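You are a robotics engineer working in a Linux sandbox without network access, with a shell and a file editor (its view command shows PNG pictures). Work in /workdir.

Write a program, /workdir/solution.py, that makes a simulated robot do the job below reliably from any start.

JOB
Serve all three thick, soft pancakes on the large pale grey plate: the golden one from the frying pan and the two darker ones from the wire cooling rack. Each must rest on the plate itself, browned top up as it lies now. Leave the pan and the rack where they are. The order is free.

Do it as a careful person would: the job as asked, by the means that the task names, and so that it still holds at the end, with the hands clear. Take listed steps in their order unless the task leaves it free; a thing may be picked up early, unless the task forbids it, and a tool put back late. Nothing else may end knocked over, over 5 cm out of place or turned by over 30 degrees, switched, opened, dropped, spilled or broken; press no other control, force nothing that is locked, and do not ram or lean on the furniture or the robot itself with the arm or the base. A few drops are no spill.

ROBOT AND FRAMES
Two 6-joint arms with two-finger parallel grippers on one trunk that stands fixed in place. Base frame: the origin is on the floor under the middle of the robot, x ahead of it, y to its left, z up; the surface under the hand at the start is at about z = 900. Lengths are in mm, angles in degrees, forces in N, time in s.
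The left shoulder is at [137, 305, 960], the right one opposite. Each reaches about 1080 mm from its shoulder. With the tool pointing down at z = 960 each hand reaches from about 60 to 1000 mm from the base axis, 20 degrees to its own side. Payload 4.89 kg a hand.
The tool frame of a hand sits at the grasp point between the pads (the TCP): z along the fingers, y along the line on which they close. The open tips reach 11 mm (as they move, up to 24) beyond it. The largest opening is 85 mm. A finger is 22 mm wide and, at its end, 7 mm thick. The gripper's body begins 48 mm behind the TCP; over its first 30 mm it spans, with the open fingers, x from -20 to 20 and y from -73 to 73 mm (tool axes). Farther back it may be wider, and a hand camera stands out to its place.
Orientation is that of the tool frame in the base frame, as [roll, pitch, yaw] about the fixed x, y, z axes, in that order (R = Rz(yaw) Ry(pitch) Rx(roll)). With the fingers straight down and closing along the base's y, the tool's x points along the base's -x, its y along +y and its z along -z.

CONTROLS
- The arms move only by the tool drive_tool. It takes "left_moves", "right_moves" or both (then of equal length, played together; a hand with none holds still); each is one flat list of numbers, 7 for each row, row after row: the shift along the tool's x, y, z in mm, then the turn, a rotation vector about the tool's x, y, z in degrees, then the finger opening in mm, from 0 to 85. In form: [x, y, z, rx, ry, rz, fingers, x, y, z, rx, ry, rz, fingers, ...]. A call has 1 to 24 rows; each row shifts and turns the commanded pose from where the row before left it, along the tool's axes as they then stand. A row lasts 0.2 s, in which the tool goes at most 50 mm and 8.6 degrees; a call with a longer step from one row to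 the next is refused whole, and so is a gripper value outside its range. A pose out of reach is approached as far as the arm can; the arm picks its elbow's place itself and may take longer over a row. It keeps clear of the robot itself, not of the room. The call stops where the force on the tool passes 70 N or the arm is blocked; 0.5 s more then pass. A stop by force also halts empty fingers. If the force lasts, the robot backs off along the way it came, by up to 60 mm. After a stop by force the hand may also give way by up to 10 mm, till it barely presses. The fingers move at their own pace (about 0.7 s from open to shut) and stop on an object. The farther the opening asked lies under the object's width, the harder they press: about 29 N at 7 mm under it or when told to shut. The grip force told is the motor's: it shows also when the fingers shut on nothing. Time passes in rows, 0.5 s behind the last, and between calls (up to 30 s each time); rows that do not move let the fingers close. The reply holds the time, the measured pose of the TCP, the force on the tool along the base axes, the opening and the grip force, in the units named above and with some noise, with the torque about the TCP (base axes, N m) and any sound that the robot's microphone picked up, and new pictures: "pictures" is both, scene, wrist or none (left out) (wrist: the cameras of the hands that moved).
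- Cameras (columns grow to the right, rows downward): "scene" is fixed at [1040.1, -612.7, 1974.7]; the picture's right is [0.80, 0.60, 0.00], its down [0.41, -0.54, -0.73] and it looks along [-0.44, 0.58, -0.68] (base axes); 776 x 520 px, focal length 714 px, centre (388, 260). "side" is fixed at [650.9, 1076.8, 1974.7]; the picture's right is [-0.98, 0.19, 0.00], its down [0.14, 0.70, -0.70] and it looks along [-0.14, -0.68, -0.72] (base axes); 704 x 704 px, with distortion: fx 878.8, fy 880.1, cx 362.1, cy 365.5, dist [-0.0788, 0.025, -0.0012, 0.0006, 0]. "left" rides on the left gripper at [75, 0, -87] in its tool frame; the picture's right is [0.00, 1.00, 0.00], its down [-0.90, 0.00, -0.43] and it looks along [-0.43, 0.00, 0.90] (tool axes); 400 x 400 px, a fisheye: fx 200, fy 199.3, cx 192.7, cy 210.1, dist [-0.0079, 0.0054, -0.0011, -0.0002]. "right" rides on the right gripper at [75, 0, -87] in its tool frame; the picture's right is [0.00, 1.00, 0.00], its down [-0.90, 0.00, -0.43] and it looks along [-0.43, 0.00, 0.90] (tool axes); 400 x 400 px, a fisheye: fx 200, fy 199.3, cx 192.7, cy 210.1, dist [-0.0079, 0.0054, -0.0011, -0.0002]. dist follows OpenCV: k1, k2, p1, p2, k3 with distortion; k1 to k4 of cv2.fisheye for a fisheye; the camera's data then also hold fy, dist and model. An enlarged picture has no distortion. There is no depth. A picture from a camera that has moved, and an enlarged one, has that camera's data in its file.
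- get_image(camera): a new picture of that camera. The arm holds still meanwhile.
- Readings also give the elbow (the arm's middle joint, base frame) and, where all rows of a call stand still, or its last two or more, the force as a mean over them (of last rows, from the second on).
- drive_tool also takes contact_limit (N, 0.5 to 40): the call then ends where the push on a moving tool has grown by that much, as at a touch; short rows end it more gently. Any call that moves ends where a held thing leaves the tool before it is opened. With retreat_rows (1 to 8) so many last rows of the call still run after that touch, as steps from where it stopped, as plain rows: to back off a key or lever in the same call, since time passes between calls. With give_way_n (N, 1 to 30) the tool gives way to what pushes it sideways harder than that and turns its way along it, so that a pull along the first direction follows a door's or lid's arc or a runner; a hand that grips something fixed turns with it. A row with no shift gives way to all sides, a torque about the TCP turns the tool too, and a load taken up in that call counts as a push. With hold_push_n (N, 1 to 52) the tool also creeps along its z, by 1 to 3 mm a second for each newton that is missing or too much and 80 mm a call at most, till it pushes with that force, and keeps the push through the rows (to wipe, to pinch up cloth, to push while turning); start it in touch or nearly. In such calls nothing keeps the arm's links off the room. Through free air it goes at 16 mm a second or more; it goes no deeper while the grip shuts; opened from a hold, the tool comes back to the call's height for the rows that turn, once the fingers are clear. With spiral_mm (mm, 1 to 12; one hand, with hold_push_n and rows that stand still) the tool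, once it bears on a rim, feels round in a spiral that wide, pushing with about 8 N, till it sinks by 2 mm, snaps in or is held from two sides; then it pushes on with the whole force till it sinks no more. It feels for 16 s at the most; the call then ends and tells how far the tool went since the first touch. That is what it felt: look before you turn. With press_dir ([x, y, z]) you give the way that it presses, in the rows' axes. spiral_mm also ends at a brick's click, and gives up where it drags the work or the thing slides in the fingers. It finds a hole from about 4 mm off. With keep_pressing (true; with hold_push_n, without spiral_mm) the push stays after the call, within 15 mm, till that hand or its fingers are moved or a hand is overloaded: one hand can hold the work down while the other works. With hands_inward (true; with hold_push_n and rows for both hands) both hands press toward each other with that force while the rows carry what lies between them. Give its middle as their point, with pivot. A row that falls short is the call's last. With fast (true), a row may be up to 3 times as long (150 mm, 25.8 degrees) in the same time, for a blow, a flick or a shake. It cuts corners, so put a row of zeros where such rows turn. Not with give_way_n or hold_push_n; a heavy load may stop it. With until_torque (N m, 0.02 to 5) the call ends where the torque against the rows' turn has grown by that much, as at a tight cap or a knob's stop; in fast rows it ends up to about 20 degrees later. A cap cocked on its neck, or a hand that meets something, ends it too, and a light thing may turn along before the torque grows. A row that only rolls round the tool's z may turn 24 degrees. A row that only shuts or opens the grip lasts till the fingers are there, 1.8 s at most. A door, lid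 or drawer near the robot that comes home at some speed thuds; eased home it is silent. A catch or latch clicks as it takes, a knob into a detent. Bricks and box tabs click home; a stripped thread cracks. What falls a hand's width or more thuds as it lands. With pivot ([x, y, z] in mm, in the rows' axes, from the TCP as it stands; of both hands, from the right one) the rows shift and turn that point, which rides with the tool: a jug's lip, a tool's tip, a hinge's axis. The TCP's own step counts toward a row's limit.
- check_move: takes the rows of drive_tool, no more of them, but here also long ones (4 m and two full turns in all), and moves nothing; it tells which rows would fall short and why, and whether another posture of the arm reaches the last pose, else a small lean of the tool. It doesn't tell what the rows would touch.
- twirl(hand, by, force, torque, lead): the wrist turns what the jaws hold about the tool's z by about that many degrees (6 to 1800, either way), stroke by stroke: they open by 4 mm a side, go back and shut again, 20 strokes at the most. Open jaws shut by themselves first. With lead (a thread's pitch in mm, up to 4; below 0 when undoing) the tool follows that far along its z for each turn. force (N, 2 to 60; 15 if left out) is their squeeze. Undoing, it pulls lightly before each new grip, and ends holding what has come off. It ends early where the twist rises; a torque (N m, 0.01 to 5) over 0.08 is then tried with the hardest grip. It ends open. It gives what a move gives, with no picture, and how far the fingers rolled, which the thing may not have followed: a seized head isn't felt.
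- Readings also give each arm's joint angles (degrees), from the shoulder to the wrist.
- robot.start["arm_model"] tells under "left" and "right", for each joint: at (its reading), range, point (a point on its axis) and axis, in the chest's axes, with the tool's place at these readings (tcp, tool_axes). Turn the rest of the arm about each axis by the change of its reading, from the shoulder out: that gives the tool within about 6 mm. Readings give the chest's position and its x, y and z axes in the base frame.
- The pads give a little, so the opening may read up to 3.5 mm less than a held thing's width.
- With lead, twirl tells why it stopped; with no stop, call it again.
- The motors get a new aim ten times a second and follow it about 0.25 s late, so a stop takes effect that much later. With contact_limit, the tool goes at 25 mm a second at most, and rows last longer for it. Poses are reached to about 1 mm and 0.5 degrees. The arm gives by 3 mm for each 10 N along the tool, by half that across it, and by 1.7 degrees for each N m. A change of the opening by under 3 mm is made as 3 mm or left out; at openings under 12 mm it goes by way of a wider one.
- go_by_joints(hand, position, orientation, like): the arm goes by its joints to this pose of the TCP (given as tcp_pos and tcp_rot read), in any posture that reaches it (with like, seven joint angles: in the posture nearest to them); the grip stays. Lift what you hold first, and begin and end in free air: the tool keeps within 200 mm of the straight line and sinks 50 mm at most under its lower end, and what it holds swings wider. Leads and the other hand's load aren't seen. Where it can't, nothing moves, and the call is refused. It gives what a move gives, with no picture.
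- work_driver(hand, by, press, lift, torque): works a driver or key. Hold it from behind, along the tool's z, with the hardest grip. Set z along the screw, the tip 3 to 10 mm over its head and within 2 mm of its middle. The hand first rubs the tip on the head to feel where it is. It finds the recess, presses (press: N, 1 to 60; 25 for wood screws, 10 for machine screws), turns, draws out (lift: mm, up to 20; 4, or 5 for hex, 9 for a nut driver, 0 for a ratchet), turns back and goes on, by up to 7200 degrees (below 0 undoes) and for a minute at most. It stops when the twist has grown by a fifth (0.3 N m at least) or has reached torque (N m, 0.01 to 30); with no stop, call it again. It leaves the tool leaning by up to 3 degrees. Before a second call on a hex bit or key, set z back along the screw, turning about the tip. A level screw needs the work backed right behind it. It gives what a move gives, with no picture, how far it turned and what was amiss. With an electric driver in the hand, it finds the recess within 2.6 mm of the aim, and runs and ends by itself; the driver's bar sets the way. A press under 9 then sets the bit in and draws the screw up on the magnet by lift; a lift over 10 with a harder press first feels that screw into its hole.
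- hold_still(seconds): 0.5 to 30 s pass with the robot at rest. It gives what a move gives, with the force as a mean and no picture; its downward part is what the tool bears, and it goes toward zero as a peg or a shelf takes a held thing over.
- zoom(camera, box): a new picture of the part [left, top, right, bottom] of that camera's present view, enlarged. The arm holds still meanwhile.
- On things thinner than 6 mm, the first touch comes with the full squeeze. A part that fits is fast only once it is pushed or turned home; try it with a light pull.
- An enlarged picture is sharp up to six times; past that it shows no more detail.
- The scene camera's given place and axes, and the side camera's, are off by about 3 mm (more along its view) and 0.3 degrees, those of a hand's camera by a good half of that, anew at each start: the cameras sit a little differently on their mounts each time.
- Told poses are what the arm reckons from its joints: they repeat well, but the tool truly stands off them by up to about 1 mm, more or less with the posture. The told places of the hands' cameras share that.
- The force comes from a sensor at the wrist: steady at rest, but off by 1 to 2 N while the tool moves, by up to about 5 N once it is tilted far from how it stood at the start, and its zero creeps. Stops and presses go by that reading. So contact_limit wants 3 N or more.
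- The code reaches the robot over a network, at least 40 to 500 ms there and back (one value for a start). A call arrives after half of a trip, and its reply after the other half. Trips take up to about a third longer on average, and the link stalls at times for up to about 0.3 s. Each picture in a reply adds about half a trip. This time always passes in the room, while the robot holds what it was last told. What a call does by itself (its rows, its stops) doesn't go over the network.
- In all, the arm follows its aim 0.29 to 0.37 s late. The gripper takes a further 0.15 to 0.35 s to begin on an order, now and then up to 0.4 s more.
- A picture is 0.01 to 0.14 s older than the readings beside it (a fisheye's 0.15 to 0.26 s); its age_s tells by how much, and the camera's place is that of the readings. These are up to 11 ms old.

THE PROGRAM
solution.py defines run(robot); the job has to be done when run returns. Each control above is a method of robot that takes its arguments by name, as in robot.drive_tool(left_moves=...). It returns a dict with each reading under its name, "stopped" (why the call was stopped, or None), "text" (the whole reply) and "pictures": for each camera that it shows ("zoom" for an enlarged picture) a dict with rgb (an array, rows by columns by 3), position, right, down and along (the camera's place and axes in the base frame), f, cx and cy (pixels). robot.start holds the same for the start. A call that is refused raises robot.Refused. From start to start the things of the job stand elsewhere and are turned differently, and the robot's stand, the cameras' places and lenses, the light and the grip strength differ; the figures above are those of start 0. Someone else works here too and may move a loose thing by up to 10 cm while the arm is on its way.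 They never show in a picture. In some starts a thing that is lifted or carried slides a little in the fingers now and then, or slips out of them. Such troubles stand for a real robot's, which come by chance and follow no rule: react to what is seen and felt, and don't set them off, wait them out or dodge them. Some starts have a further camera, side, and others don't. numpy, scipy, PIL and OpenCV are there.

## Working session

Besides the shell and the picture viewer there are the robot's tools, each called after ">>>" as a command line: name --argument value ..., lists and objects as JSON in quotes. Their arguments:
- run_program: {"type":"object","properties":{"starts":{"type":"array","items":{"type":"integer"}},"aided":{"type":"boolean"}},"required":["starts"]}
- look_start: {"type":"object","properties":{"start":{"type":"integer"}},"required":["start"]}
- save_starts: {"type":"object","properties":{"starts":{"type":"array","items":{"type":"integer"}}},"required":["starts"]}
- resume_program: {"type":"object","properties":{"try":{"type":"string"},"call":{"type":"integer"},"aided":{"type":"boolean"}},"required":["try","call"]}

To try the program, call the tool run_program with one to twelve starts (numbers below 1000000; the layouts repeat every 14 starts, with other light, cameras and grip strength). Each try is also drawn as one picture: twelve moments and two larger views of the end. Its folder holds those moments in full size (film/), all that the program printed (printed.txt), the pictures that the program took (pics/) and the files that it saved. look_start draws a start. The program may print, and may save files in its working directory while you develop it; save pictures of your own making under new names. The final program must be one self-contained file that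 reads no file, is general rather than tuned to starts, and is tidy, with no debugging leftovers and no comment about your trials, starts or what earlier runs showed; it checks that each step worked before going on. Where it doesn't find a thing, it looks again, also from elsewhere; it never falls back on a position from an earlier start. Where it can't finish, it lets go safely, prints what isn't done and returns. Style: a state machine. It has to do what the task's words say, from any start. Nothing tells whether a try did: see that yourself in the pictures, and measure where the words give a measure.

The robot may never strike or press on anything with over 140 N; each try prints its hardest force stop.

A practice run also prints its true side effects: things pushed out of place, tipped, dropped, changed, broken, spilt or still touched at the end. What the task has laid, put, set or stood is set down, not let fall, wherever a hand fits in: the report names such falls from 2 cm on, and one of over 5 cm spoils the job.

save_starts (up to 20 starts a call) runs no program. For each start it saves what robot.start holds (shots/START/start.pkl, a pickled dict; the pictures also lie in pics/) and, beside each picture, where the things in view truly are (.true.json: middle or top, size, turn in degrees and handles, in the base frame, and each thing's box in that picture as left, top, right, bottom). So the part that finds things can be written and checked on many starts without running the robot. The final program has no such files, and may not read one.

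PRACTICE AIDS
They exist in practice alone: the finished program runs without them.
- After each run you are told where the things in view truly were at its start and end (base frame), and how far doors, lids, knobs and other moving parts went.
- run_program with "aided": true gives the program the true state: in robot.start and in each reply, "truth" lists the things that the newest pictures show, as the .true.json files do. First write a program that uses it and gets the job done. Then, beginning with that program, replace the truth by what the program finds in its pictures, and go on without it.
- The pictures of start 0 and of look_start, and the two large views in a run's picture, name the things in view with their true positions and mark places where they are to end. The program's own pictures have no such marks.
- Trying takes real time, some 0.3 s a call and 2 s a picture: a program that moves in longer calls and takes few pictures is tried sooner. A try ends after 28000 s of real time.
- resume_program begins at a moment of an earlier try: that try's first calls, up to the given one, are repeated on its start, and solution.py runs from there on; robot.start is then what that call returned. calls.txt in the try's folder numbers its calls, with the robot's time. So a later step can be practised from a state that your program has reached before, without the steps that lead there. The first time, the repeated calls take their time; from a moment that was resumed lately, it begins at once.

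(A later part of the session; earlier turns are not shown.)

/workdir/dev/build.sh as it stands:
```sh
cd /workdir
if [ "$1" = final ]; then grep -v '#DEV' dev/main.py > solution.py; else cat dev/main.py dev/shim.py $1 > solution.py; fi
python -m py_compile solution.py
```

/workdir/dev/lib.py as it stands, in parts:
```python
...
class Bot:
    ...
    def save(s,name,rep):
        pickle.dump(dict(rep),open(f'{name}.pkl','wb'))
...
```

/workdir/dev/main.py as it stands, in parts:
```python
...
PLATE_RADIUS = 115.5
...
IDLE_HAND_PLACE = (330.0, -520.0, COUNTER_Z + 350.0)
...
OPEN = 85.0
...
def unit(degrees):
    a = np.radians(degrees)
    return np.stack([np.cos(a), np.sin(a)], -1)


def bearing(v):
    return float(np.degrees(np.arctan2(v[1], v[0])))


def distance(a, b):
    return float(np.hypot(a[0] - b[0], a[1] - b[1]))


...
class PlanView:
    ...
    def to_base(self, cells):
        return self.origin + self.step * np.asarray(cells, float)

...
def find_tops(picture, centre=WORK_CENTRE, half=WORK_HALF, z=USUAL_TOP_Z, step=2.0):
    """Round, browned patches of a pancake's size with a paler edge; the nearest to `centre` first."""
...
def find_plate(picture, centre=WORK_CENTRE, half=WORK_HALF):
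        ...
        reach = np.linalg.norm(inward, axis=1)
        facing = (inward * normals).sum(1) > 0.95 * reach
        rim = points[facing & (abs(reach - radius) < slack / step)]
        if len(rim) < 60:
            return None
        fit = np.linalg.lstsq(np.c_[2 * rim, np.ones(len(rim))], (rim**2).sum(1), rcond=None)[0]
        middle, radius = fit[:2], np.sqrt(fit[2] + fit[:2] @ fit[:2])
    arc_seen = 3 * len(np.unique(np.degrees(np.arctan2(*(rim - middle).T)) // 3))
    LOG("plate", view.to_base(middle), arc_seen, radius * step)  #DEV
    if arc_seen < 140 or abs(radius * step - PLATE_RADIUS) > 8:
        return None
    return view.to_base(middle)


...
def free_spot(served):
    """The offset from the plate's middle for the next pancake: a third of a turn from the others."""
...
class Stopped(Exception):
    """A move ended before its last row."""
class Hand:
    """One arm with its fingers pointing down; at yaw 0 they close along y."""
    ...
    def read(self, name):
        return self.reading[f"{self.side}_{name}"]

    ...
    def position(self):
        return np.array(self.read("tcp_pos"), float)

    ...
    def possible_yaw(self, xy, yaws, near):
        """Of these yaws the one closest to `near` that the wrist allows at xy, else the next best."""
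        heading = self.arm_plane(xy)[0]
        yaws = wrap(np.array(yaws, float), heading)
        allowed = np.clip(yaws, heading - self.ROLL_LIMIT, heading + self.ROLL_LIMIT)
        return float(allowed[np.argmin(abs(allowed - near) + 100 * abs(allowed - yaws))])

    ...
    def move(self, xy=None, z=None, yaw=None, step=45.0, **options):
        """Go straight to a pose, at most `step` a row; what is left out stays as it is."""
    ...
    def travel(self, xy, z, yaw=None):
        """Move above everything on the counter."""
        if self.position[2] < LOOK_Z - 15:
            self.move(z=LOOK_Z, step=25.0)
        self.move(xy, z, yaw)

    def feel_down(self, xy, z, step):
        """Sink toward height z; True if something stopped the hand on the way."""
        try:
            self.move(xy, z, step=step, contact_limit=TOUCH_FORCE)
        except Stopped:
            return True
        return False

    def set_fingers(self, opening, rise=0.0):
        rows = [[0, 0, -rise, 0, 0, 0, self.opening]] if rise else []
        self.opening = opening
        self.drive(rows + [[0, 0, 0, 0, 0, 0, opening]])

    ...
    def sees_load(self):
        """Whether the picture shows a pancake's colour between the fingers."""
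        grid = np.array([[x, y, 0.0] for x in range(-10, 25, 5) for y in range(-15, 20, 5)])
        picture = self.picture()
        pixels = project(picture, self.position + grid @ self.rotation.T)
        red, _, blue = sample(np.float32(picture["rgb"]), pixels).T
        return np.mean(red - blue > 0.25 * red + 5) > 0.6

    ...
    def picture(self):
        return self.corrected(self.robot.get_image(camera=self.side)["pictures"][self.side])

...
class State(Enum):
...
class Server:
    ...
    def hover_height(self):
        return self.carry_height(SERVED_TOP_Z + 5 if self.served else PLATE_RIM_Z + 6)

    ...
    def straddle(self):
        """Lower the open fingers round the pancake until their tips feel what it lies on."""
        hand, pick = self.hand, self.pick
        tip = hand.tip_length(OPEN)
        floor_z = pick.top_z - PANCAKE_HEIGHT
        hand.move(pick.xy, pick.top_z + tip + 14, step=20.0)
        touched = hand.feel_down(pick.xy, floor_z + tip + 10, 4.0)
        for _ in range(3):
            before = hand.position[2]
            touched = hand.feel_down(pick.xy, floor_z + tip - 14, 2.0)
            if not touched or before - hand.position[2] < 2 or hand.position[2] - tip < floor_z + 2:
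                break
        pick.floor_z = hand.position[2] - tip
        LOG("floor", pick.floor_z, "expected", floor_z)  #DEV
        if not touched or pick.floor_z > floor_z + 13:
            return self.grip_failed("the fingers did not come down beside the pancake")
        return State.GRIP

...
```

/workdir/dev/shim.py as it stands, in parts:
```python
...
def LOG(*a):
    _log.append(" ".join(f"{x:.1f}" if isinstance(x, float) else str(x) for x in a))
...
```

```bash
cd /workdir && cat > dev/t2.py <<'E'
import sys,glob,pickle,numpy as np
from multiprocessing import Pool
src=open('/workdir/dev/main.py').read(); G={'__name__':'__main__'}; last=[]
G['LOG']=lambda *a: last.append(a); exec(src,G)
def job(d):
    out=[]
    for n,st,c,p,T in pickle.load(open(d+'/pics.pkl','rb')):
        if c!='left' or 'serving plate' not in T: continue
        true=np.array(T['serving plate'][:2],float)
        for centre in [true, true+(0,420), true+(0,-420), true+(420,0)]:
            last.clear(); G['find_plate'](p,centre,260.)
            if last:
                _,xy,arc,r=last[-1]; out.append((d,n,st,centre is true,np.linalg.norm(xy-true),arc,r))
    return out
if __name__=='__main__':
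    R=sum(Pool(8).map(job,sys.argv[1:]),[])
    print('wrong:',sorted([(r[5],round(r[6]),round(r[4]),r[2]) for r in R if r[4]>12 and abs(r[6]-115.5)<8])[-15:])
    for st in('AIM','CHECK_PLATE'):
        e=[r[4] for r in R if r[2]==st and r[3]]; print(st,np.round(np.percentile(e,[50,90,100]),1), sorted(r[5] for r in R if r[2]==st and r[3])[:8])
E
nproc; time python dev/t2.py runs/011_* runs/010_*
```

```text
2
wrong: [(102, 120, 622, 'APPROACH'), (105, 119, 307, 'CHECK_PLATE'), (114, 119, 656, 'APPROACH'), (120, 119, 643, 'APPROACH'), (129, 120, 603, 'APPROACH'), (135, 108, 17, 'APPROACH'), (135, 113, 13, 'APPROACH'), (147, 108, 16, 'APPROACH'), (150, 108, 16, 'APPROACH'), (150, 109, 13, 'APPROACH'), (156, 111, 13, 'APPROACH'), (165, 108, 15, 'APPROACH'), (165, 109, 16, 'APPROACH'), (168, 110, 13, 'APPROACH'), (171, 110, 12, 'APPROACH')]
AIM [2.  4.  5.4] [141, 141, 150, 159, 165, 165, 165, 171]
CHECK_PLATE [1.5 3.1 4.4] [183, 216, 216, 222, 228, 234, 237, 243]
real	0m6.569s
user	0m9.279s
sys	0m3.253s
```

```bash
cd /workdir && cat > dev/t3.py <<'E'
import sys,glob,pickle,re,numpy as np
src=open('/workdir/dev/main.py').read(); G={'__name__':'__main__'}; last=[]
G['LOG']=lambda *a: last.append(a); exec(src,G)
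for d in sys.argv[1:]:
    o=[]
    for n,st,c,p,T in pickle.load(open(d+'/pics.pkl','rb')):
        if c!='left' or st!='AIM': continue
        y=p['right']; x=-0.9*p['down']-0.43*p['along']; x/=np.linalg.norm(x); z=np.cross(x,y)
        tcp=p['position']-75*x+87*z
        tops=G['find_tops'](p,tcp[:2],80.,tcp[2]+10,0.5)
        o.append(str(np.round([np.append(tops[0].xy-tcp[:2],0)@a for a in(x,y)]).astype(int).tolist()) if tops else None)
    print(d,*o)
E
python dev/t3.py runs/011_* runs/010_*
```

```text
runs/011_start1 [4, -3] [11, -3] [6, -4]
runs/011_start10 [4, 1] None [-5, 3]
runs/011_start11 [2, -1] [7, 0] [3, -2]
runs/011_start12 [4, -1] [13, -1] [7, -1]
runs/011_start13 [5, 0] [13, 1] [5, -1]
runs/011_start14 [7, 0] [12, -1] [5, -2]
runs/011_start2 [1, 0] [9, -2] [0, 2] [0, 2]
runs/011_start5 [1, -1] [9, 0] [4, -2]
runs/011_start6 [4, -1] [8, -1] [2, -2]
runs/011_start7 [3, 0] [10, -1] [3, -2]
runs/011_start8 [1, 3] [8, 3] [-6, 5]
runs/011_start9 [2, -1] [8, -1] [1, -1]
runs/010_start3 [3, -2] [8, -2] [2, -3]
runs/010_start4 [5, -1] [11, -2] [5, -3]
```

```bash
cd /workdir && cp dev/main.py dev/main_v1.py && python - <<'E'
p='dev/main.py'; s=open(p).read()
s=s.replace('''    LOG("plate", view.to_base(middle), arc_seen, radius * step)  #DEV
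    if arc_seen < 140 or abs(radius * step - PLATE_RADIUS) > 8:
        return None
    return view.to_base(middle)
''','''    place = view.to_base(middle)
    LOG("plate", place, arc_seen, radius * step)  #DEV
    arc_needed = 100 if distance(place, centre) < 20 else 140
    return place if arc_seen >= arc_needed and abs(radius * step - PLATE_RADIUS) < 8 else None
''')
s=s.replace("SERVED_TOP_Z + 5 if self.served","SERVED_TOP_Z if self.served")
s=s.replace("pick.floor_z > floor_z + 13","pick.floor_z > floor_z + 17")
s=s.replace('''        hand.move(pick.xy, pick.top_z + tip + 14, step=20.0)
        touched = hand.feel_down(pick.xy, floor_z + tip + 10, 4.0)
''','''        hand.move(pick.xy, pick.top_z + tip + 16, step=20.0)
        tops = find_tops(hand.picture(), pick.xy, 80.0, pick.top_z, 0.5)
        LOG("still there", [t.xy - pick.xy for t in tops])  #DEV
        still_there = distance(tops[0].xy, pick.xy) < 12 if tops else hand.sees_load()
        if not still_there:
            return State.APPROACH
        touched = hand.feel_down(pick.xy, floor_z + tip + 14, 4.0)
''')
open(p,'w').write(s)
E
cat > dev/mkfault.py <<'E'
import pickle,sys
plan=eval(sys.argv[1])
tab={}
for s,f in plan.items():
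    d=pickle.load(open(f'/workdir/shots/{s}/start.pkl','rb'))
    tab[tuple(float(round(v)) for v in d['pictures']['scene']['position'])]=f
open('/tmp/fault.py','w').write('_TAB='+repr(tab)+'''
_Base = Server
class Server(_Base):
    def __init__(s, robot):
        super().__init__(robot)
        p = robot.start["pictures"]["scene"]["position"]
        s.faults = list(_TAB[min(_TAB, key=lambda k: np.linalg.norm(np.array(k) - p))])
    def take(s, kind):
        for f in s.faults:
            if f[0] == kind and f[1] == len(s.served):
                s.faults.remove(f); LOG("FAULT", f); return f[2]
    def make_room(s):
        if s.take("blind"):
            s.room_cameras = []
            Hand(s.robot, "right").travel(IDLE_HAND_PLACE[:2], IDLE_HAND_PLACE[2])
            return State.FIND_PLATE
        if s.take("noside"): s.room_cameras = ["scene"]
        return super().make_room()
    def go_over_spot(s, z):
        k = s.take("drop")
        if k is not None:
            h = s.hand; o = free_spot(s.served); a = h.position[:2]; b = s.plate + o
            yaw = h.possible_yaw(b, [bearing(o)], h.yaw)
            h.move(a + k * (b - a), z, h.yaw + k * (yaw - h.yaw), step=28.0)
            w = h.opening; h.set_fingers(OPEN); h.move(z=z + 30); h.set_fingers(w)
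            if k > 0.6: raise Stopped("injected slip")
        super().go_over_spot(z)
    def carry(s):
        d = s.take("plate")
        if d: s.plate = s.plate + d
        return super().carry()
    def approach(s):
        d = s.take("far")
        if d: s.pick.xy = s.pick.xy + d
        return super().approach()
    def straddle(s):
        d = s.take("near")
        if d: s.pick.xy = s.pick.xy + d[0] * unit(s.pick.direction) + d[1] * unit(s.pick.direction + 90)
        return super().straddle()
    def set_down(s):
        d = s.take("spot")
        if d: s.spot = s.spot + d
        return super().set_down()
''')
E
python dev/mkfault.py "{1:[('drop',0,.45)],2:[('drop',2,.15)],5:[('drop',1,.82)],6:[('drop',0,.88)],7:[('plate',0,(-60,80)),('plate',1,(0,100)),('plate',2,(-100,0))],8:[('near',0,(30,0)),('near',1,(0,25)),('near',2,(0,70))]}" && sh dev/build.sh /tmp/fault.py
```

```text
(no output)
```

>>> run_program --starts '[1,2,5,6,7,8]' --aided true

```text
start 1: the program ran to its end; ended at 164 s after 110 calls; force stops 0; side effects: none; picture: runs/013_start1/film.png
truly, at the start (base frame, mm): large dark pancake middle [431.0, 41.0, 931.0]; serving plate middle [424.0, 373.0, 912.0], turned -95.0 degrees; golden pancake middle [799.0, 459.0, 960.0]; small dark pancake middle [430.0, -81.0, 929.0]; front right knob middle [627.0, 465.0, 916.0], turned to 0.0 degrees (shut 0.0, open 160.0); back right knob middle [627.0, 545.0, 916.0], turned to 0.0 degrees (shut 0.0, open 160.0); cooling rack middle [430.0, -20.0, 908.0], turned 0.0 degrees; back left knob middle [627.0, 625.0, 916.0], turned to 0.0 degrees (shut 0.0, open 160.0); front left knob middle [627.0, 705.0, 916.0], turned to 0.0 degrees (shut 0.0, open 160.0); oven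 temperature dial middle [287.0, 415.0, 806.0], turned to 0.0 degrees (shut 0.0, open 260.0)
truly, at the end (base frame, mm): large dark pancake middle [399.0, 422.0, 924.0]; serving plate middle [424.0, 373.0, 912.0], turned -95.0 degrees; golden pancake middle [479.0, 371.0, 924.0]; small dark pancake middle [394.0, 328.0, 921.0]; front right knob middle [627.0, 465.0, 916.0], turned to 0.0 degrees (shut 0.0, open 160.0); back right knob middle [627.0, 545.0, 916.0], turned to 0.0 degrees (shut 0.0, open 160.0); back left knob middle [627.0, 625.0, 916.0], turned to 0.0 degrees (shut 0.0, open 160.0); oven temperature dial middle [287.0, 415.0, 806.0], turned to 0.0 degrees (shut 0.0, open 260.0); frying pan middle [892.0, 443.0, 977.0], turned -4.0 degrees; front left knob middle [627.0, 705.0, 916.0], turned to 0.0 degrees (shut 0.0, open 160.0)
truly, parts that move: front right knob turns from 0 (shut) to 160 (open) degrees: 0 at the start, 0 to 0 on the way, 0 at the end; back right knob turns from 0 (shut) to 160 (open) degrees: 0 at the start, 0 to 0 on the way, 0 at the end; back left knob turns from 0 (shut) to 160 (open) degrees: 0 at the start, 0 to 0 on the way, 0 at the end; front left knob turns from 0 (shut) to 160 (open) degrees: 0 at the start, 0 to 0 on the way, 0 at the end; oven temperature dial turns from 0 (shut) to 260 (open) degrees: 0 at the start, 0 to 0 on the way, 0 at the end; top kitchen unit drawer slides from 0 (shut) to 475 (open) mm: 0 at the start, 0 to 0 on the way, 0 at the end; oven mode dial turns from 0 (shut) to 270 (open) degrees: 0 at the start, 0 to 0 on the way, 0 at the end; oven door turns from 0 (shut) to 88 (open) degrees: -0 at the start, -0 to -0 on the way, -0 at the end
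The pancake has left the fingers; looking for it.
All three pancakes lie side by side on the plate.

start 2: the program ran to its end; ended at 197 s after 117 calls; force stops 0; side effects: none; picture: runs/013_start2/film.png
truly, at the start (base frame, mm): large dark pancake middle [431.0, 91.0, 931.0]; serving plate middle [441.0, 437.0, 912.0], turned -83.0 degrees; golden pancake middle [799.0, 509.0, 960.0]; small dark pancake middle [430.0, -31.0, 929.0]; cooling rack middle [430.0, 30.0, 908.0], turned 0.0 degrees; back right knob middle [627.0, 595.0, 916.0], turned to 0.0 degrees (shut 0.0, open 160.0); back left knob middle [627.0, 675.0, 916.0], turned to 0.0 degrees (shut 0.0, open 160.0); front right knob middle [627.0, 515.0, 916.0], turned to 0.0 degrees (shut 0.0, open 160.0); butter pat middle [633.0, -180.0, 932.0]; bamboo board middle [712.0, -10.0, 909.0], turned -90.0 degrees; fork middle [700.0, -52.0, 929.0], turned -2.0 degrees; butter dish middle [635.0, -195.0, 928.0], turned -90.0 degrees; front left knob middle [627.0, 755.0, 916.0], turned to 0.0 degrees (shut 0.0, open 160.0); butter pat middle [638.0, -209.0, 932.0]; spoon middle [700.0, -95.0, 927.0], turned 1.0 degrees; top kitchen unit drawer middle [547.0, 58.0, 778.0], slid to 0.0 (shut 0.0, open 475.0)
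truly, at the end (base frame, mm): large dark pancake middle [410.0, 487.0, 924.0]; serving plate middle [441.0, 437.0, 912.0], turned -83.0 degrees; golden pancake middle [494.0, 433.0, 924.0]; small dark pancake middle [409.0, 389.0, 921.0]; front right knob middle [627.0, 515.0, 916.0], turned to 0.0 degrees (shut 0.0, open 160.0); back right knob middle [627.0, 595.0, 916.0], turned to 0.0 degrees (shut 0.0, open 160.0); back left knob middle [627.0, 675.0, 916.0], turned to 0.0 degrees (shut 0.0, open 160.0); frying pan middle [892.0, 493.0, 977.0], turned -4.0 degrees; oven temperature dial middle [287.0, 465.0, 806.0], turned to 0.0 degrees (shut 0.0, open 260.0); front left knob middle [627.0, 755.0, 916.0], turned to 0.0 degrees (shut 0.0, open 160.0); right pan support middle [882.0, 497.0, 921.0], turned -90.0 degrees
truly, parts that move: back right knob turns from 0 (shut) to 160 (open) degrees: 0 at the start, 0 to 0 on the way, 0 at the end; back left knob turns from 0 (shut) to 160 (open) degrees: 0 at the start, 0 to 0 on the way, 0 at the end; front right knob turns from 0 (shut) to 160 (open) degrees: 0 at the start, 0 to 0 on the way, 0 at the end; front left knob turns from 0 (shut) to 160 (open) degrees: 0 at the start, 0 to 0 on the way, 0 at the end; top kitchen unit drawer slides from 0 (shut) to 475 (open) mm: 0 at the start, 0 to 0 on the way, 0 at the end; oven temperature dial turns from 0 (shut) to 260 (open) degrees: 0 at the start, 0 to 0 on the way, 0 at the end; oven door turns from 0 (shut) to 88 (open) degrees: -0 at the start, -0 to -0 on the way, -0 at the end; oven mode dial turns from 0 (shut) to 270 (open) degrees: 0 at the start, 0 to 0 on the way, 0 at the end
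The pancake has left the fingers; looking for it.
All three pancakes lie side by side on the plate.

start 5: the program ran to its end; ended at 165 s after 105 calls; force stops 0; side effects: none; picture: runs/013_start5/film.png
truly, at the start (base frame, mm): large dark pancake middle [481.0, 41.0, 931.0]; serving plate middle [461.0, 293.0, 912.0], turned -174.0 degrees; golden pancake middle [849.0, 459.0, 960.0]; small dark pancake middle [480.0, -81.0, 929.0]; cooling rack middle [480.0, -20.0, 908.0], turned 0.0 degrees; front right knob middle [677.0, 465.0, 916.0], turned to 0.0 degrees (shut 0.0, open 160.0); back right knob middle [677.0, 545.0, 916.0], turned to 0.0 degrees (shut 0.0, open 160.0); back left knob middle [677.0, 625.0, 916.0], turned to 0.0 degrees (shut 0.0, open 160.0); oven temperature dial middle [337.0, 415.0, 806.0], turned to 0.0 degrees (shut 0.0, open 260.0); front left knob middle [677.0, 705.0, 916.0], turned to 0.0 degrees (shut 0.0, open 160.0)
truly, at the end (base frame, mm): large dark pancake middle [436.0, 341.0, 924.0]; serving plate middle [461.0, 293.0, 912.0], turned -174.0 degrees; golden pancake middle [516.0, 296.0, 924.0]; small dark pancake middle [434.0, 247.0, 920.0]; front right knob middle [677.0, 465.0, 916.0], turned to 0.0 degrees (shut 0.0, open 160.0); back right knob middle [677.0, 545.0, 916.0], turned to 0.0 degrees (shut 0.0, open 160.0); cooling rack middle [479.0, -21.0, 908.0], turned -1.0 degrees; oven temperature dial middle [337.0, 415.0, 806.0], turned to 0.0 degrees (shut 0.0, open 260.0); back left knob middle [677.0, 625.0, 916.0], turned to 0.0 degrees (shut 0.0, open 160.0); frying pan middle [942.0, 443.0, 977.0], turned -4.0 degrees
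truly, parts that move: front right knob turns from 0 (shut) to 160 (open) degrees: 0 at the start, 0 to 0 on the way, 0 at the end; back right knob turns from 0 (shut) to 160 (open) degrees: 0 at the start, 0 to 0 on the way, 0 at the end; back left knob turns from 0 (shut) to 160 (open) degrees: 0 at the start, 0 to 0 on the way, 0 at the end; oven temperature dial turns from 0 (shut) to 260 (open) degrees: 0 at the start, 0 to 0 on the way, 0 at the end; front left knob turns from 0 (shut) to 160 (open) degrees: 0 at the start, 0 to 0 on the way, 0 at the end; top kitchen unit drawer slides from 0 (shut) to 475 (open) mm: 0 at the start, 0 to 0 on the way, 0 at the end; second kitchen unit drawer slides from 0 (shut) to 475 (open) mm: 0 at the start, 0 to 0 on the way, 0 at the end; oven mode dial turns from 0 (shut) to 270 (open) degrees: 0 at the start, 0 to 0 on the way, 0 at the end
CARRY was interrupted: injected slip
The pancake has left the fingers; looking for it.
All three pancakes lie side by side on the plate.

start 6: the program ran to its end; ended at 188 s after 108 calls; force stops 0; side effects: none; picture: runs/013_start6/film.png
truly, at the start (base frame, mm): large dark pancake middle [431.0, 41.0, 931.0]; serving plate middle [436.0, 506.0, 912.0], turned 9.0 degrees; golden pancake middle [799.0, 459.0, 960.0]; small dark pancake middle [430.0, -81.0, 929.0]; cooling rack middle [430.0, -20.0, 908.0], turned 0.0 degrees
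truly, at the end (base frame, mm): large dark pancake middle [412.0, 555.0, 924.0]; serving plate middle [436.0, 506.0, 912.0], turned 9.0 degrees; golden pancake middle [492.0, 507.0, 924.0]; small dark pancake middle [405.0, 460.0, 921.0]; front right knob middle [627.0, 465.0, 916.0], turned to 0.0 degrees (shut 0.0, open 160.0); back right knob middle [627.0, 545.0, 916.0], turned to 0.0 degrees (shut 0.0, open 160.0); back left knob middle [627.0, 625.0, 916.0], turned to 0.0 degrees (shut 0.0, open 160.0); front left knob middle [627.0, 705.0, 916.0], turned to 0.0 degrees (shut 0.0, open 160.0); frying pan middle [892.0, 443.0, 977.0], turned -4.0 degrees; small burner cap middle [775.0, 718.0, 923.0], turned -90.0 degrees; oven temperature dial middle [287.0, 415.0, 806.0], turned to 0.0 degrees (shut 0.0, open 260.0); right pan support middle [882.0, 447.0, 921.0], turned -90.0 degrees
truly, parts that move: back right knob turns from 0 (shut) to 160 (open) degrees: 0 at the start, 0 to 0 on the way, 0 at the end; front right knob turns from 0 (shut) to 160 (open) degrees: 0 at the start, 0 to 0 on the way, 0 at the end; back left knob turns from 0 (shut) to 160 (open) degrees: 0 at the start, 0 to 0 on the way, 0 at the end; front left knob turns from 0 (shut) to 160 (open) degrees: 0 at the start, 0 to 0 on the way, 0 at the end; oven temperature dial turns from 0 (shut) to 260 (open) degrees: 0 at the start, 0 to 0 on the way, 0 at the end; oven mode dial turns from 0 (shut) to 270 (open) degrees: 0 at the start, 0 to 0 on the way, 0 at the end; top kitchen unit drawer slides from 0 (shut) to 475 (open) mm: 0 at the start, 0 to 0 on the way, 0 at the end; oven door turns from 0 (shut) to 88 (open) degrees: -0 at the start, -0 to -0 on the way, -0 at the end
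CARRY was interrupted: injected slip
The pancake has left the fingers; looking for it.
All three pancakes lie side by side on the plate.

start 7: the program ran to its end; ended at 152 s after 90 calls; force stops 0; side effects: none; picture: runs/013_start7/film.png
truly, at the start (base frame, mm): large dark pancake middle [431.0, -9.0, 931.0]; serving plate middle [398.0, 373.0, 912.0], turned -86.0 degrees; golden pancake middle [799.0, 409.0, 960.0]; small dark pancake middle [430.0, -131.0, 929.0]; cooling rack middle [430.0, -70.0, 908.0], turned 0.0 degrees; front right knob middle [627.0, 415.0, 916.0], turned to 0.0 degrees (shut 0.0, open 160.0); back right knob middle [627.0, 495.0, 916.0], turned to 0.0 degrees (shut 0.0, open 160.0)
truly, at the end (base frame, mm): large dark pancake middle [368.0, 422.0, 924.0]; serving plate middle [398.0, 373.0, 912.0], turned -86.0 degrees; golden pancake middle [452.0, 375.0, 924.0]; small dark pancake middle [368.0, 325.0, 921.0]; front right knob middle [627.0, 415.0, 916.0], turned to 0.0 degrees (shut 0.0, open 160.0); back right knob middle [627.0, 495.0, 916.0], turned to 0.0 degrees (shut 0.0, open 160.0); back left knob middle [627.0, 575.0, 916.0], turned to 0.0 degrees (shut 0.0, open 160.0); oven temperature dial middle [287.0, 365.0, 806.0], turned to 0.0 degrees (shut 0.0, open 260.0); front left knob middle [627.0, 655.0, 916.0], turned to 0.0 degrees (shut 0.0, open 160.0); frying pan middle [892.0, 393.0, 977.0], turned -4.0 degrees
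truly, parts that move: front right knob turns from 0 (shut) to 160 (open) degrees: 0 at the start, 0 to 0 on the way, 0 at the end; back right knob turns from 0 (shut) to 160 (open) degrees: 0 at the start, 0 to 0 on the way, 0 at the end; back left knob turns from 0 (shut) to 160 (open) degrees: 0 at the start, 0 to 0 on the way, 0 at the end; oven temperature dial turns from 0 (shut) to 260 (open) degrees: 0 at the start, 0 to 0 on the way, 0 at the end; front left knob turns from 0 (shut) to 160 (open) degrees: 0 at the start, 0 to 0 on the way, 0 at the end; top kitchen unit drawer slides from 0 (shut) to 475 (open) mm: 0 at the start, 0 to 0 on the way, 0 at the end; oven mode dial turns from 0 (shut) to 270 (open) degrees: 0 at the start, 0 to 0 on the way, 0 at the end; oven door turns from 0 (shut) to 88 (open) degrees: -0 at the start, -0 to -0 on the way, -0 at the end
All three pancakes lie side by side on the plate.

start 8: the program ran to its end; ended at 203 s after 112 calls; force stops 0; side effects: none; picture: runs/013_start8/film.png
truly, at the start (base frame, mm): large dark pancake middle [481.0, 91.0, 931.0]; serving plate middle [463.0, 416.0, 912.0], turned -12.0 degrees; golden pancake middle [849.0, 509.0, 960.0]; small dark pancake middle [480.0, -31.0, 929.0]; cooling rack middle [480.0, 30.0, 908.0], turned 0.0 degrees; butter pat middle [683.0, -180.0, 932.0]; bamboo board middle [762.0, -10.0, 909.0], turned -90.0 degrees; front right knob middle [677.0, 515.0, 916.0], turned to 0.0 degrees (shut 0.0, open 160.0); fork middle [750.0, -52.0, 929.0], turned -2.0 degrees; butter dish middle [685.0, -195.0, 928.0], turned -90.0 degrees; back right knob middle [677.0, 595.0, 916.0], turned to 0.0 degrees (shut 0.0, open 160.0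); butter pat middle [688.0, -209.0, 932.0]; top kitchen unit drawer middle [597.0, 58.0, 778.0], slid to 0.0 (shut 0.0, open 475.0); oven temperature dial middle [337.0, 465.0, 806.0], turned to 0.0 degrees (shut 0.0, open 260.0); spoon middle [750.0, -95.0, 927.0], turned 1.0 degrees; back left knob middle [677.0, 675.0, 916.0], turned to 0.0 degrees (shut 0.0, open 160.0)
truly, at the end (base frame, mm): large dark pancake middle [437.0, 464.0, 924.0]; serving plate middle [463.0, 416.0, 912.0], turned -12.0 degrees; golden pancake middle [514.0, 420.0, 924.0]; small dark pancake middle [435.0, 369.0, 921.0]; front right knob middle [677.0, 515.0, 916.0], turned to 0.0 degrees (shut 0.0, open 160.0); back right knob middle [677.0, 595.0, 916.0], turned to 0.0 degrees (shut 0.0, open 160.0); back left knob middle [677.0, 675.0, 916.0], turned to 0.0 degrees (shut 0.0, open 160.0); oven temperature dial middle [337.0, 465.0, 806.0], turned to 0.0 degrees (shut 0.0, open 260.0); frying pan middle [942.0, 493.0, 977.0], turned -4.0 degrees; front left knob middle [677.0, 755.0, 916.0], turned to 0.0 degrees (shut 0.0, open 160.0)
truly, parts that move: front right knob turns from 0 (shut) to 160 (open) degrees: 0 at the start, 0 to 0 on the way, 0 at the end; back right knob turns from 0 (shut) to 160 (open) degrees: 0 at the start, 0 to 0 on the way, 0 at the end; top kitchen unit drawer slides from 0 (shut) to 475 (open) mm: 0 at the start, 0 to 0 on the way, 0 at the end; oven temperature dial turns from 0 (shut) to 260 (open) degrees: 0 at the start, 0 to 0 on the way, 0 at the end; back left knob turns from 0 (shut) to 160 (open) degrees: 0 at the start, 0 to 0 on the way, 0 at the end; front left knob turns from 0 (shut) to 160 (open) degrees: 0 at the start, 0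 to 0 on the way, 0 at the end; oven mode dial turns from 0 (shut) to 270 (open) degrees: 0 at the start, 0 to 0 on the way, 0 at the end; oven door turns from 0 (shut) to 88 (open) degrees: -0 at the start, -0 to -0 on the way, -0 at the end
All three pancakes lie side by side on the plate.
```

```bash
cd /workdir && python dev/summ.py runs/013_*; grep -h "still there" runs/013_*/log.txt | tr '\n' ' '
```

```text
013_start1 MPcAKmsgya<RECOVER>PcAmsgyaDPcAmsgyaDPcAmsgyaDPF | arcs 222/113.6 210/113.7 177/113.6 | gfmin 0.0 | dfloor 1.8 1.8 6.6 2.4 | pick 48.0/88.4 45.0/86.6 39.0/78.7 0.0/85.5 | l[1,1,-9] s[-1,0,-13] g[-1,2,-7] |
013_start2 MPcAKmsgyaDPcAmsgyaDPcAmsgya<RECOVER>PcAmsgyaDPF | arcs 240/113.3 210/113.7 132/113.1 | gfmin 0.0 | dfloor 3.1 8.8 2.9 13.0 | pick 63.0/88.7 39.0/79.8 171.0/85.6 150.0/84.8 | l[-3,2,-8] s[-2,-2,-12] g[-18,-4,-91] s[-86,-47,-55] g[1,-3,-25] |
013_start5 MPcAKmsgyaDPcAmsgy<RECOVER>PcAmsgyaDPcAmsgyaDPF | arcs 261/115.2 225/115.3 207/112.8 | gfmin 0.0 | dfloor 0.6 5.3 13.8 0.0 | pick 51.0/88.2 39.0/78.9 0.0/77.5 0.0/84.5 | l[0,0,-9] s[-1,-2,-28] g[-3,2,-8] | s[461, 293] c[480, -20] f[942, 443] c[479, -21]
013_start6 MPcAKmsgy<RECOVER>PcAmsgyaDPcAmsgyaDPcAmsgyaDPF | arcs 249/112.6 213/112.9 186/112.7 | gfmin 0.0 | dfloor 2.2 5.2 8.7 2.9 | pick 48.0/87.6 45.0/87.3 39.0/79.1 0.0/84.8 | l[2,-1,-8] s[-2,-1,-13] g[0,2,-7] |
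013_start7 MPcAKmsgyaDPcAmsgyaDPcAmsgyaDPF | arcs 171/113.4 207/113.5 162/113.9 201/113.5 129/114.2 177/113.9 150/113.5 | gfmin 0.4 | dfloor 2.2 7.6 3.0 | pick 48.0/88.2 42.0/79.1 0.0/85.0 | l[-2,1,-8] s[-2,-1,-13] g[0,2,-7] |
013_start8 MPcAKmsAmsgyaDPcAmsAmsgyaDPcAmsAmsgyaDPF | arcs 204/117.0 204/117.1 159/114.9 | gfmin 0.7 | dfloor -0.6 5.1 -1.5 | pick 48.0/88.6 48.0/88.5 42.0/79.5 39.0/79.3 0.0/85.2 0.0/85.0 | l[0,1,-9] s[-1,1,-13] g[-4,2,-7] |
still there [array([-0.5,  0.5])] still there [array([ 0.1, -0.1])] still there [array([-1. , -0.6])] still there [array([0.5, 5.1])] still there [array([ 1.1, -0.1])] still there [array([-0.2, -0.9])] still there [array([0.8, 4. ])] still there [array([1.4, 3.4])] still there [array([-0.1,  1.7])] still there [array([-0.5, -0.5])] still there [array([-0.5,  2.2])] still there [array([0.4, 5.4])] still there [array([-0.3,  1. ])] still there [array([ 0.5, -0.3])] still there [array([ 0.1, -0.6])] still there [array([0.1, 5.1])] still there [array([-0.4,  0.7])] still there [array([-0.4, -0. ])] still there [array([0. , 4.7])] still there [array([-20.7, -21. ])] still there [array([-0.2,  0.7])] still there [array([ 17.1, -18.9])] still there [array([-0.5, -0.7])] still there [] still there [array([-0.6,  5.3])] 
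```

```bash
cd /workdir && cat > dev/show.py <<'E'
import sys,pickle,numpy as np,cv2
from PIL import Image
out=sys.argv[1]; cols=int(sys.argv[2]); S=int(sys.argv[3]); ims=[]
for a in sys.argv[4:]:
    d,lo,hi=a.split(':')[:3]; want=a.split(':')[3:] 
    for n,st,c,p,T in pickle.load(open('runs/'+d+'/pics.pkl','rb')):
        if int(lo)<=n<=int(hi) and (not want or st in want):
            im=p['rgb']; k=S/max(im.shape[:2]); im=cv2.resize(im,None,fx=k,fy=k,interpolation=cv2.INTER_AREA if k<1 else cv2.INTER_CUBIC)
            b=np.zeros((S,S,3),np.uint8); b[:im.shape[0],:im.shape[1]]=im[:S,:S]
            cv2.putText(b,f'{d[4:]} {n} {st}',(4,14),0,.5,(0,255,0),1); ims.append(b)
while len(ims)%cols: ims.append(ims[0]*0)
Image.fromarray(np.vstack([np.hstack(ims[i:i+cols]) for i in range(0,len(ims),cols)])).save(out)
E
sed -n '/FAULT/,/== FINISH/p' runs/013_start2/log.txt | cut -c1-150 | sed -n '1,200p' | grep -v get_image | sed -n '16,70p'; python dev/show.py /tmp/m.png 4 350 013_start2:85:117:MEASURE:AIM:STRADDLE 013_start5:58:80:MEASURE:AIM:STRADDLE
```

```text
== CHECK_PLATE
  88 t151.5 [515.9, 435.3, 1060.4] q6 -20.0 Fz 0.4 w 85.1 gf 0.0  
plate [439.5 437.2] 261 114.3
offsets [array([-29.7, -44.9]), array([-29.5,  48.7])] served 2
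== CHOOSE
sightings [array([717.8, 517.2])]
== APPROACH
  92 t156.3 [717.9, 440.5, 1059.1] q6 -103.5 Fz 0.5 w 85.1 gf 0.0  
  94 t157.7 [724.1, 421.6, 1060.4] q6 -101.8 Fz 0.2 w 85.1 gf 0.1  
== MEASURE
  96 zoom left 
  97 t164.1 [724.9, 496.3, 1045.7] q6 41.7 Fz 0.3 w 85.1 gf 0.1  
  98 zoom left 
top_z 974.1 gap 0.8
pick [724.3 496.5] 150.0 84.8
== STRADDLE
  99 t166.4 [724.7, 496.9, 1000.8] q6 41.6 Fz 0.4 w 85.1 gf 0.1  
still there [array([1.4, 3.4])]
  101 t169.4 [724.4, 495.6, 966.7] q6 41.7 Fz 2.6 w 85.1 gf 0.1  
  102 t170.9 [724.7, 495.2, 965.1] q6 41.7 Fz 1.1 w 85.1 gf 0.0  golde[729, 494, 960, 977] stopped in row 4 (left hand): the force on the tool changed
floor 954.1 expected 941.1
== GRIP
  103 t172.6 [723.4, 495.8, 968.4] q6 41.5 Fz 0.2 w 78.4 gf 0.1  golde[727, 496, 960, 977] 
  104 t174.2 [723.7, 495.5, 971.8] q6 41.6 Fz 0.6 w 68.8 gf 1.0  
  105 t175.9 [723.5, 495.5, 973.1] q6 41.6 Fz 0.5 w 63.3 gf 1.4  
  106 t177.7 [724.1, 496.0, 995.0] q6 41.6 Fz -0.9 w 62.9 gf 1.0  golde[727, 496, 974, 997] 
== CARRY
  107 t179.4 [724.0, 495.8, 1021.1] q6 41.6 Fz -0.6 w 62.9 gf 0.8  golde[727, 495, 997, 1023] 
  108 t182.6 [495.9, 434.9, 1021.8] q6 -20.4 Fz -0.4 w 62.9 gf 0.9  golde[497, 432, 997, 1023] 
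  109 t184.4 [495.9, 435.3, 976.3] q6 -20.7 Fz 0.0 w 62.9 gf 0.2  golde[497, 432, 951, 977] 
== AIM
  110 t185.7 [495.7, 435.2, 976.3] q6 -20.7 Fz 0.1 w 62.9 gf 0.9  golde[496, 432, 951, 977] 
plate [438.8 437.9] 132 113.1
aim offsets [array([-30. , -44.6]), array([-29.9,  48. ])]
== SET_DOWN
  112 t189.2 [495.0, 436.8, 933.7] q6 -20.9 Fz 2.5 w 63.3 gf 1.9  golde[495, 433, 923, 945] stopped in row 10 (left hand): the force on the tool chang
  113 t190.9 [494.9, 436.7, 933.6] q6 -20.9 Fz 0.3 w 85.1 gf 0.1  golde[494, 433, 924, 945] 
  114 t193.8 [494.7, 437.0, 1059.6] q6 -20.9 Fz -0.3 w 85.1 gf 0.0  
== CHECK_PLATE
  115 t194.8 [515.9, 436.5, 1060.4] q6 -19.6 Fz 0.2 w 85.1 gf 0.0  
plate [439.4 437.4] 225 114.5
offsets [array([-29.6, -45.1]), array([-29.3,  48.8]), array([51. ,  3.4])] served 3
== FINISH
```

View /tmp/m.png

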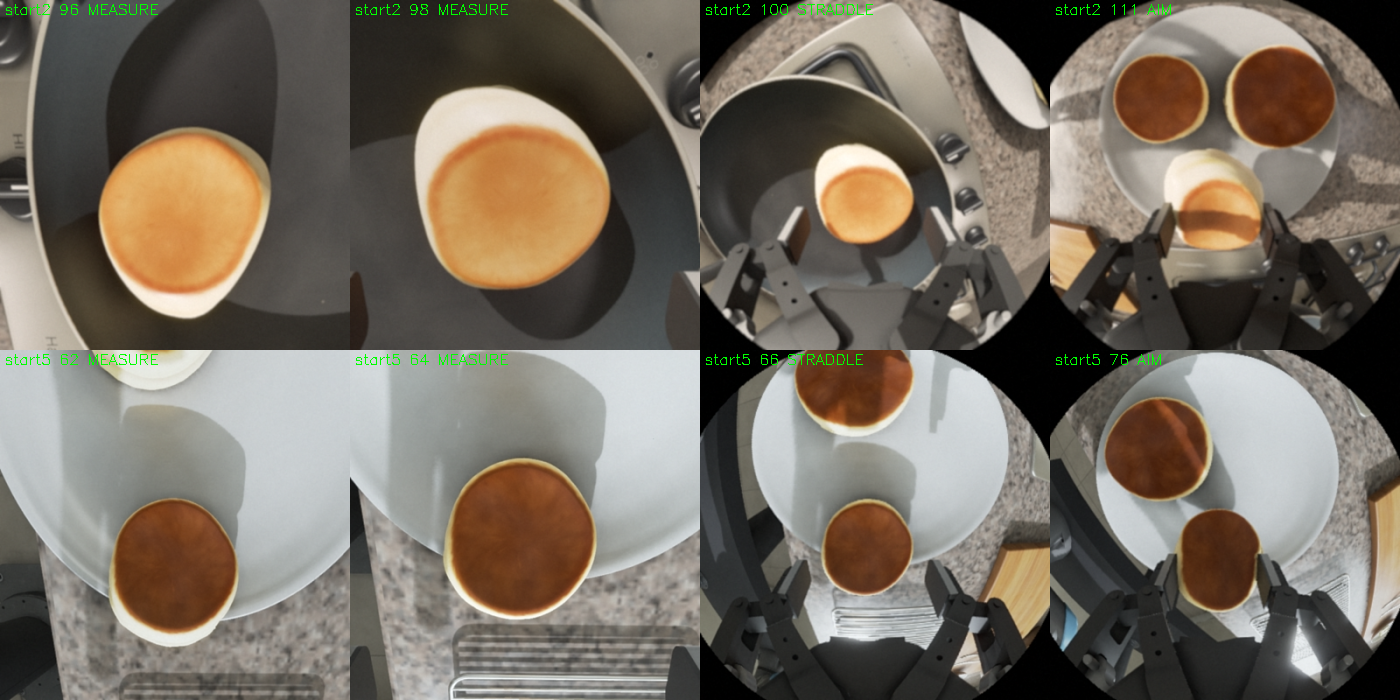

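```bash
cd /workdir && python dev/mkfault.py "{9:[('drop',2,.55)],10:[('drop',2,.7)],11:[('blind',0,1)],12:[('noside',0,1),('far',0,(70,70)),('far',1,(0,-100)),('far',2,(-100,0))],13:[('spot',2,(-15,22))],14:[('spot',0,(-14,24)),('spot',1,(-15,35))]}" && sh dev/build.sh /tmp/fault.py
```

```text
(no output)
```

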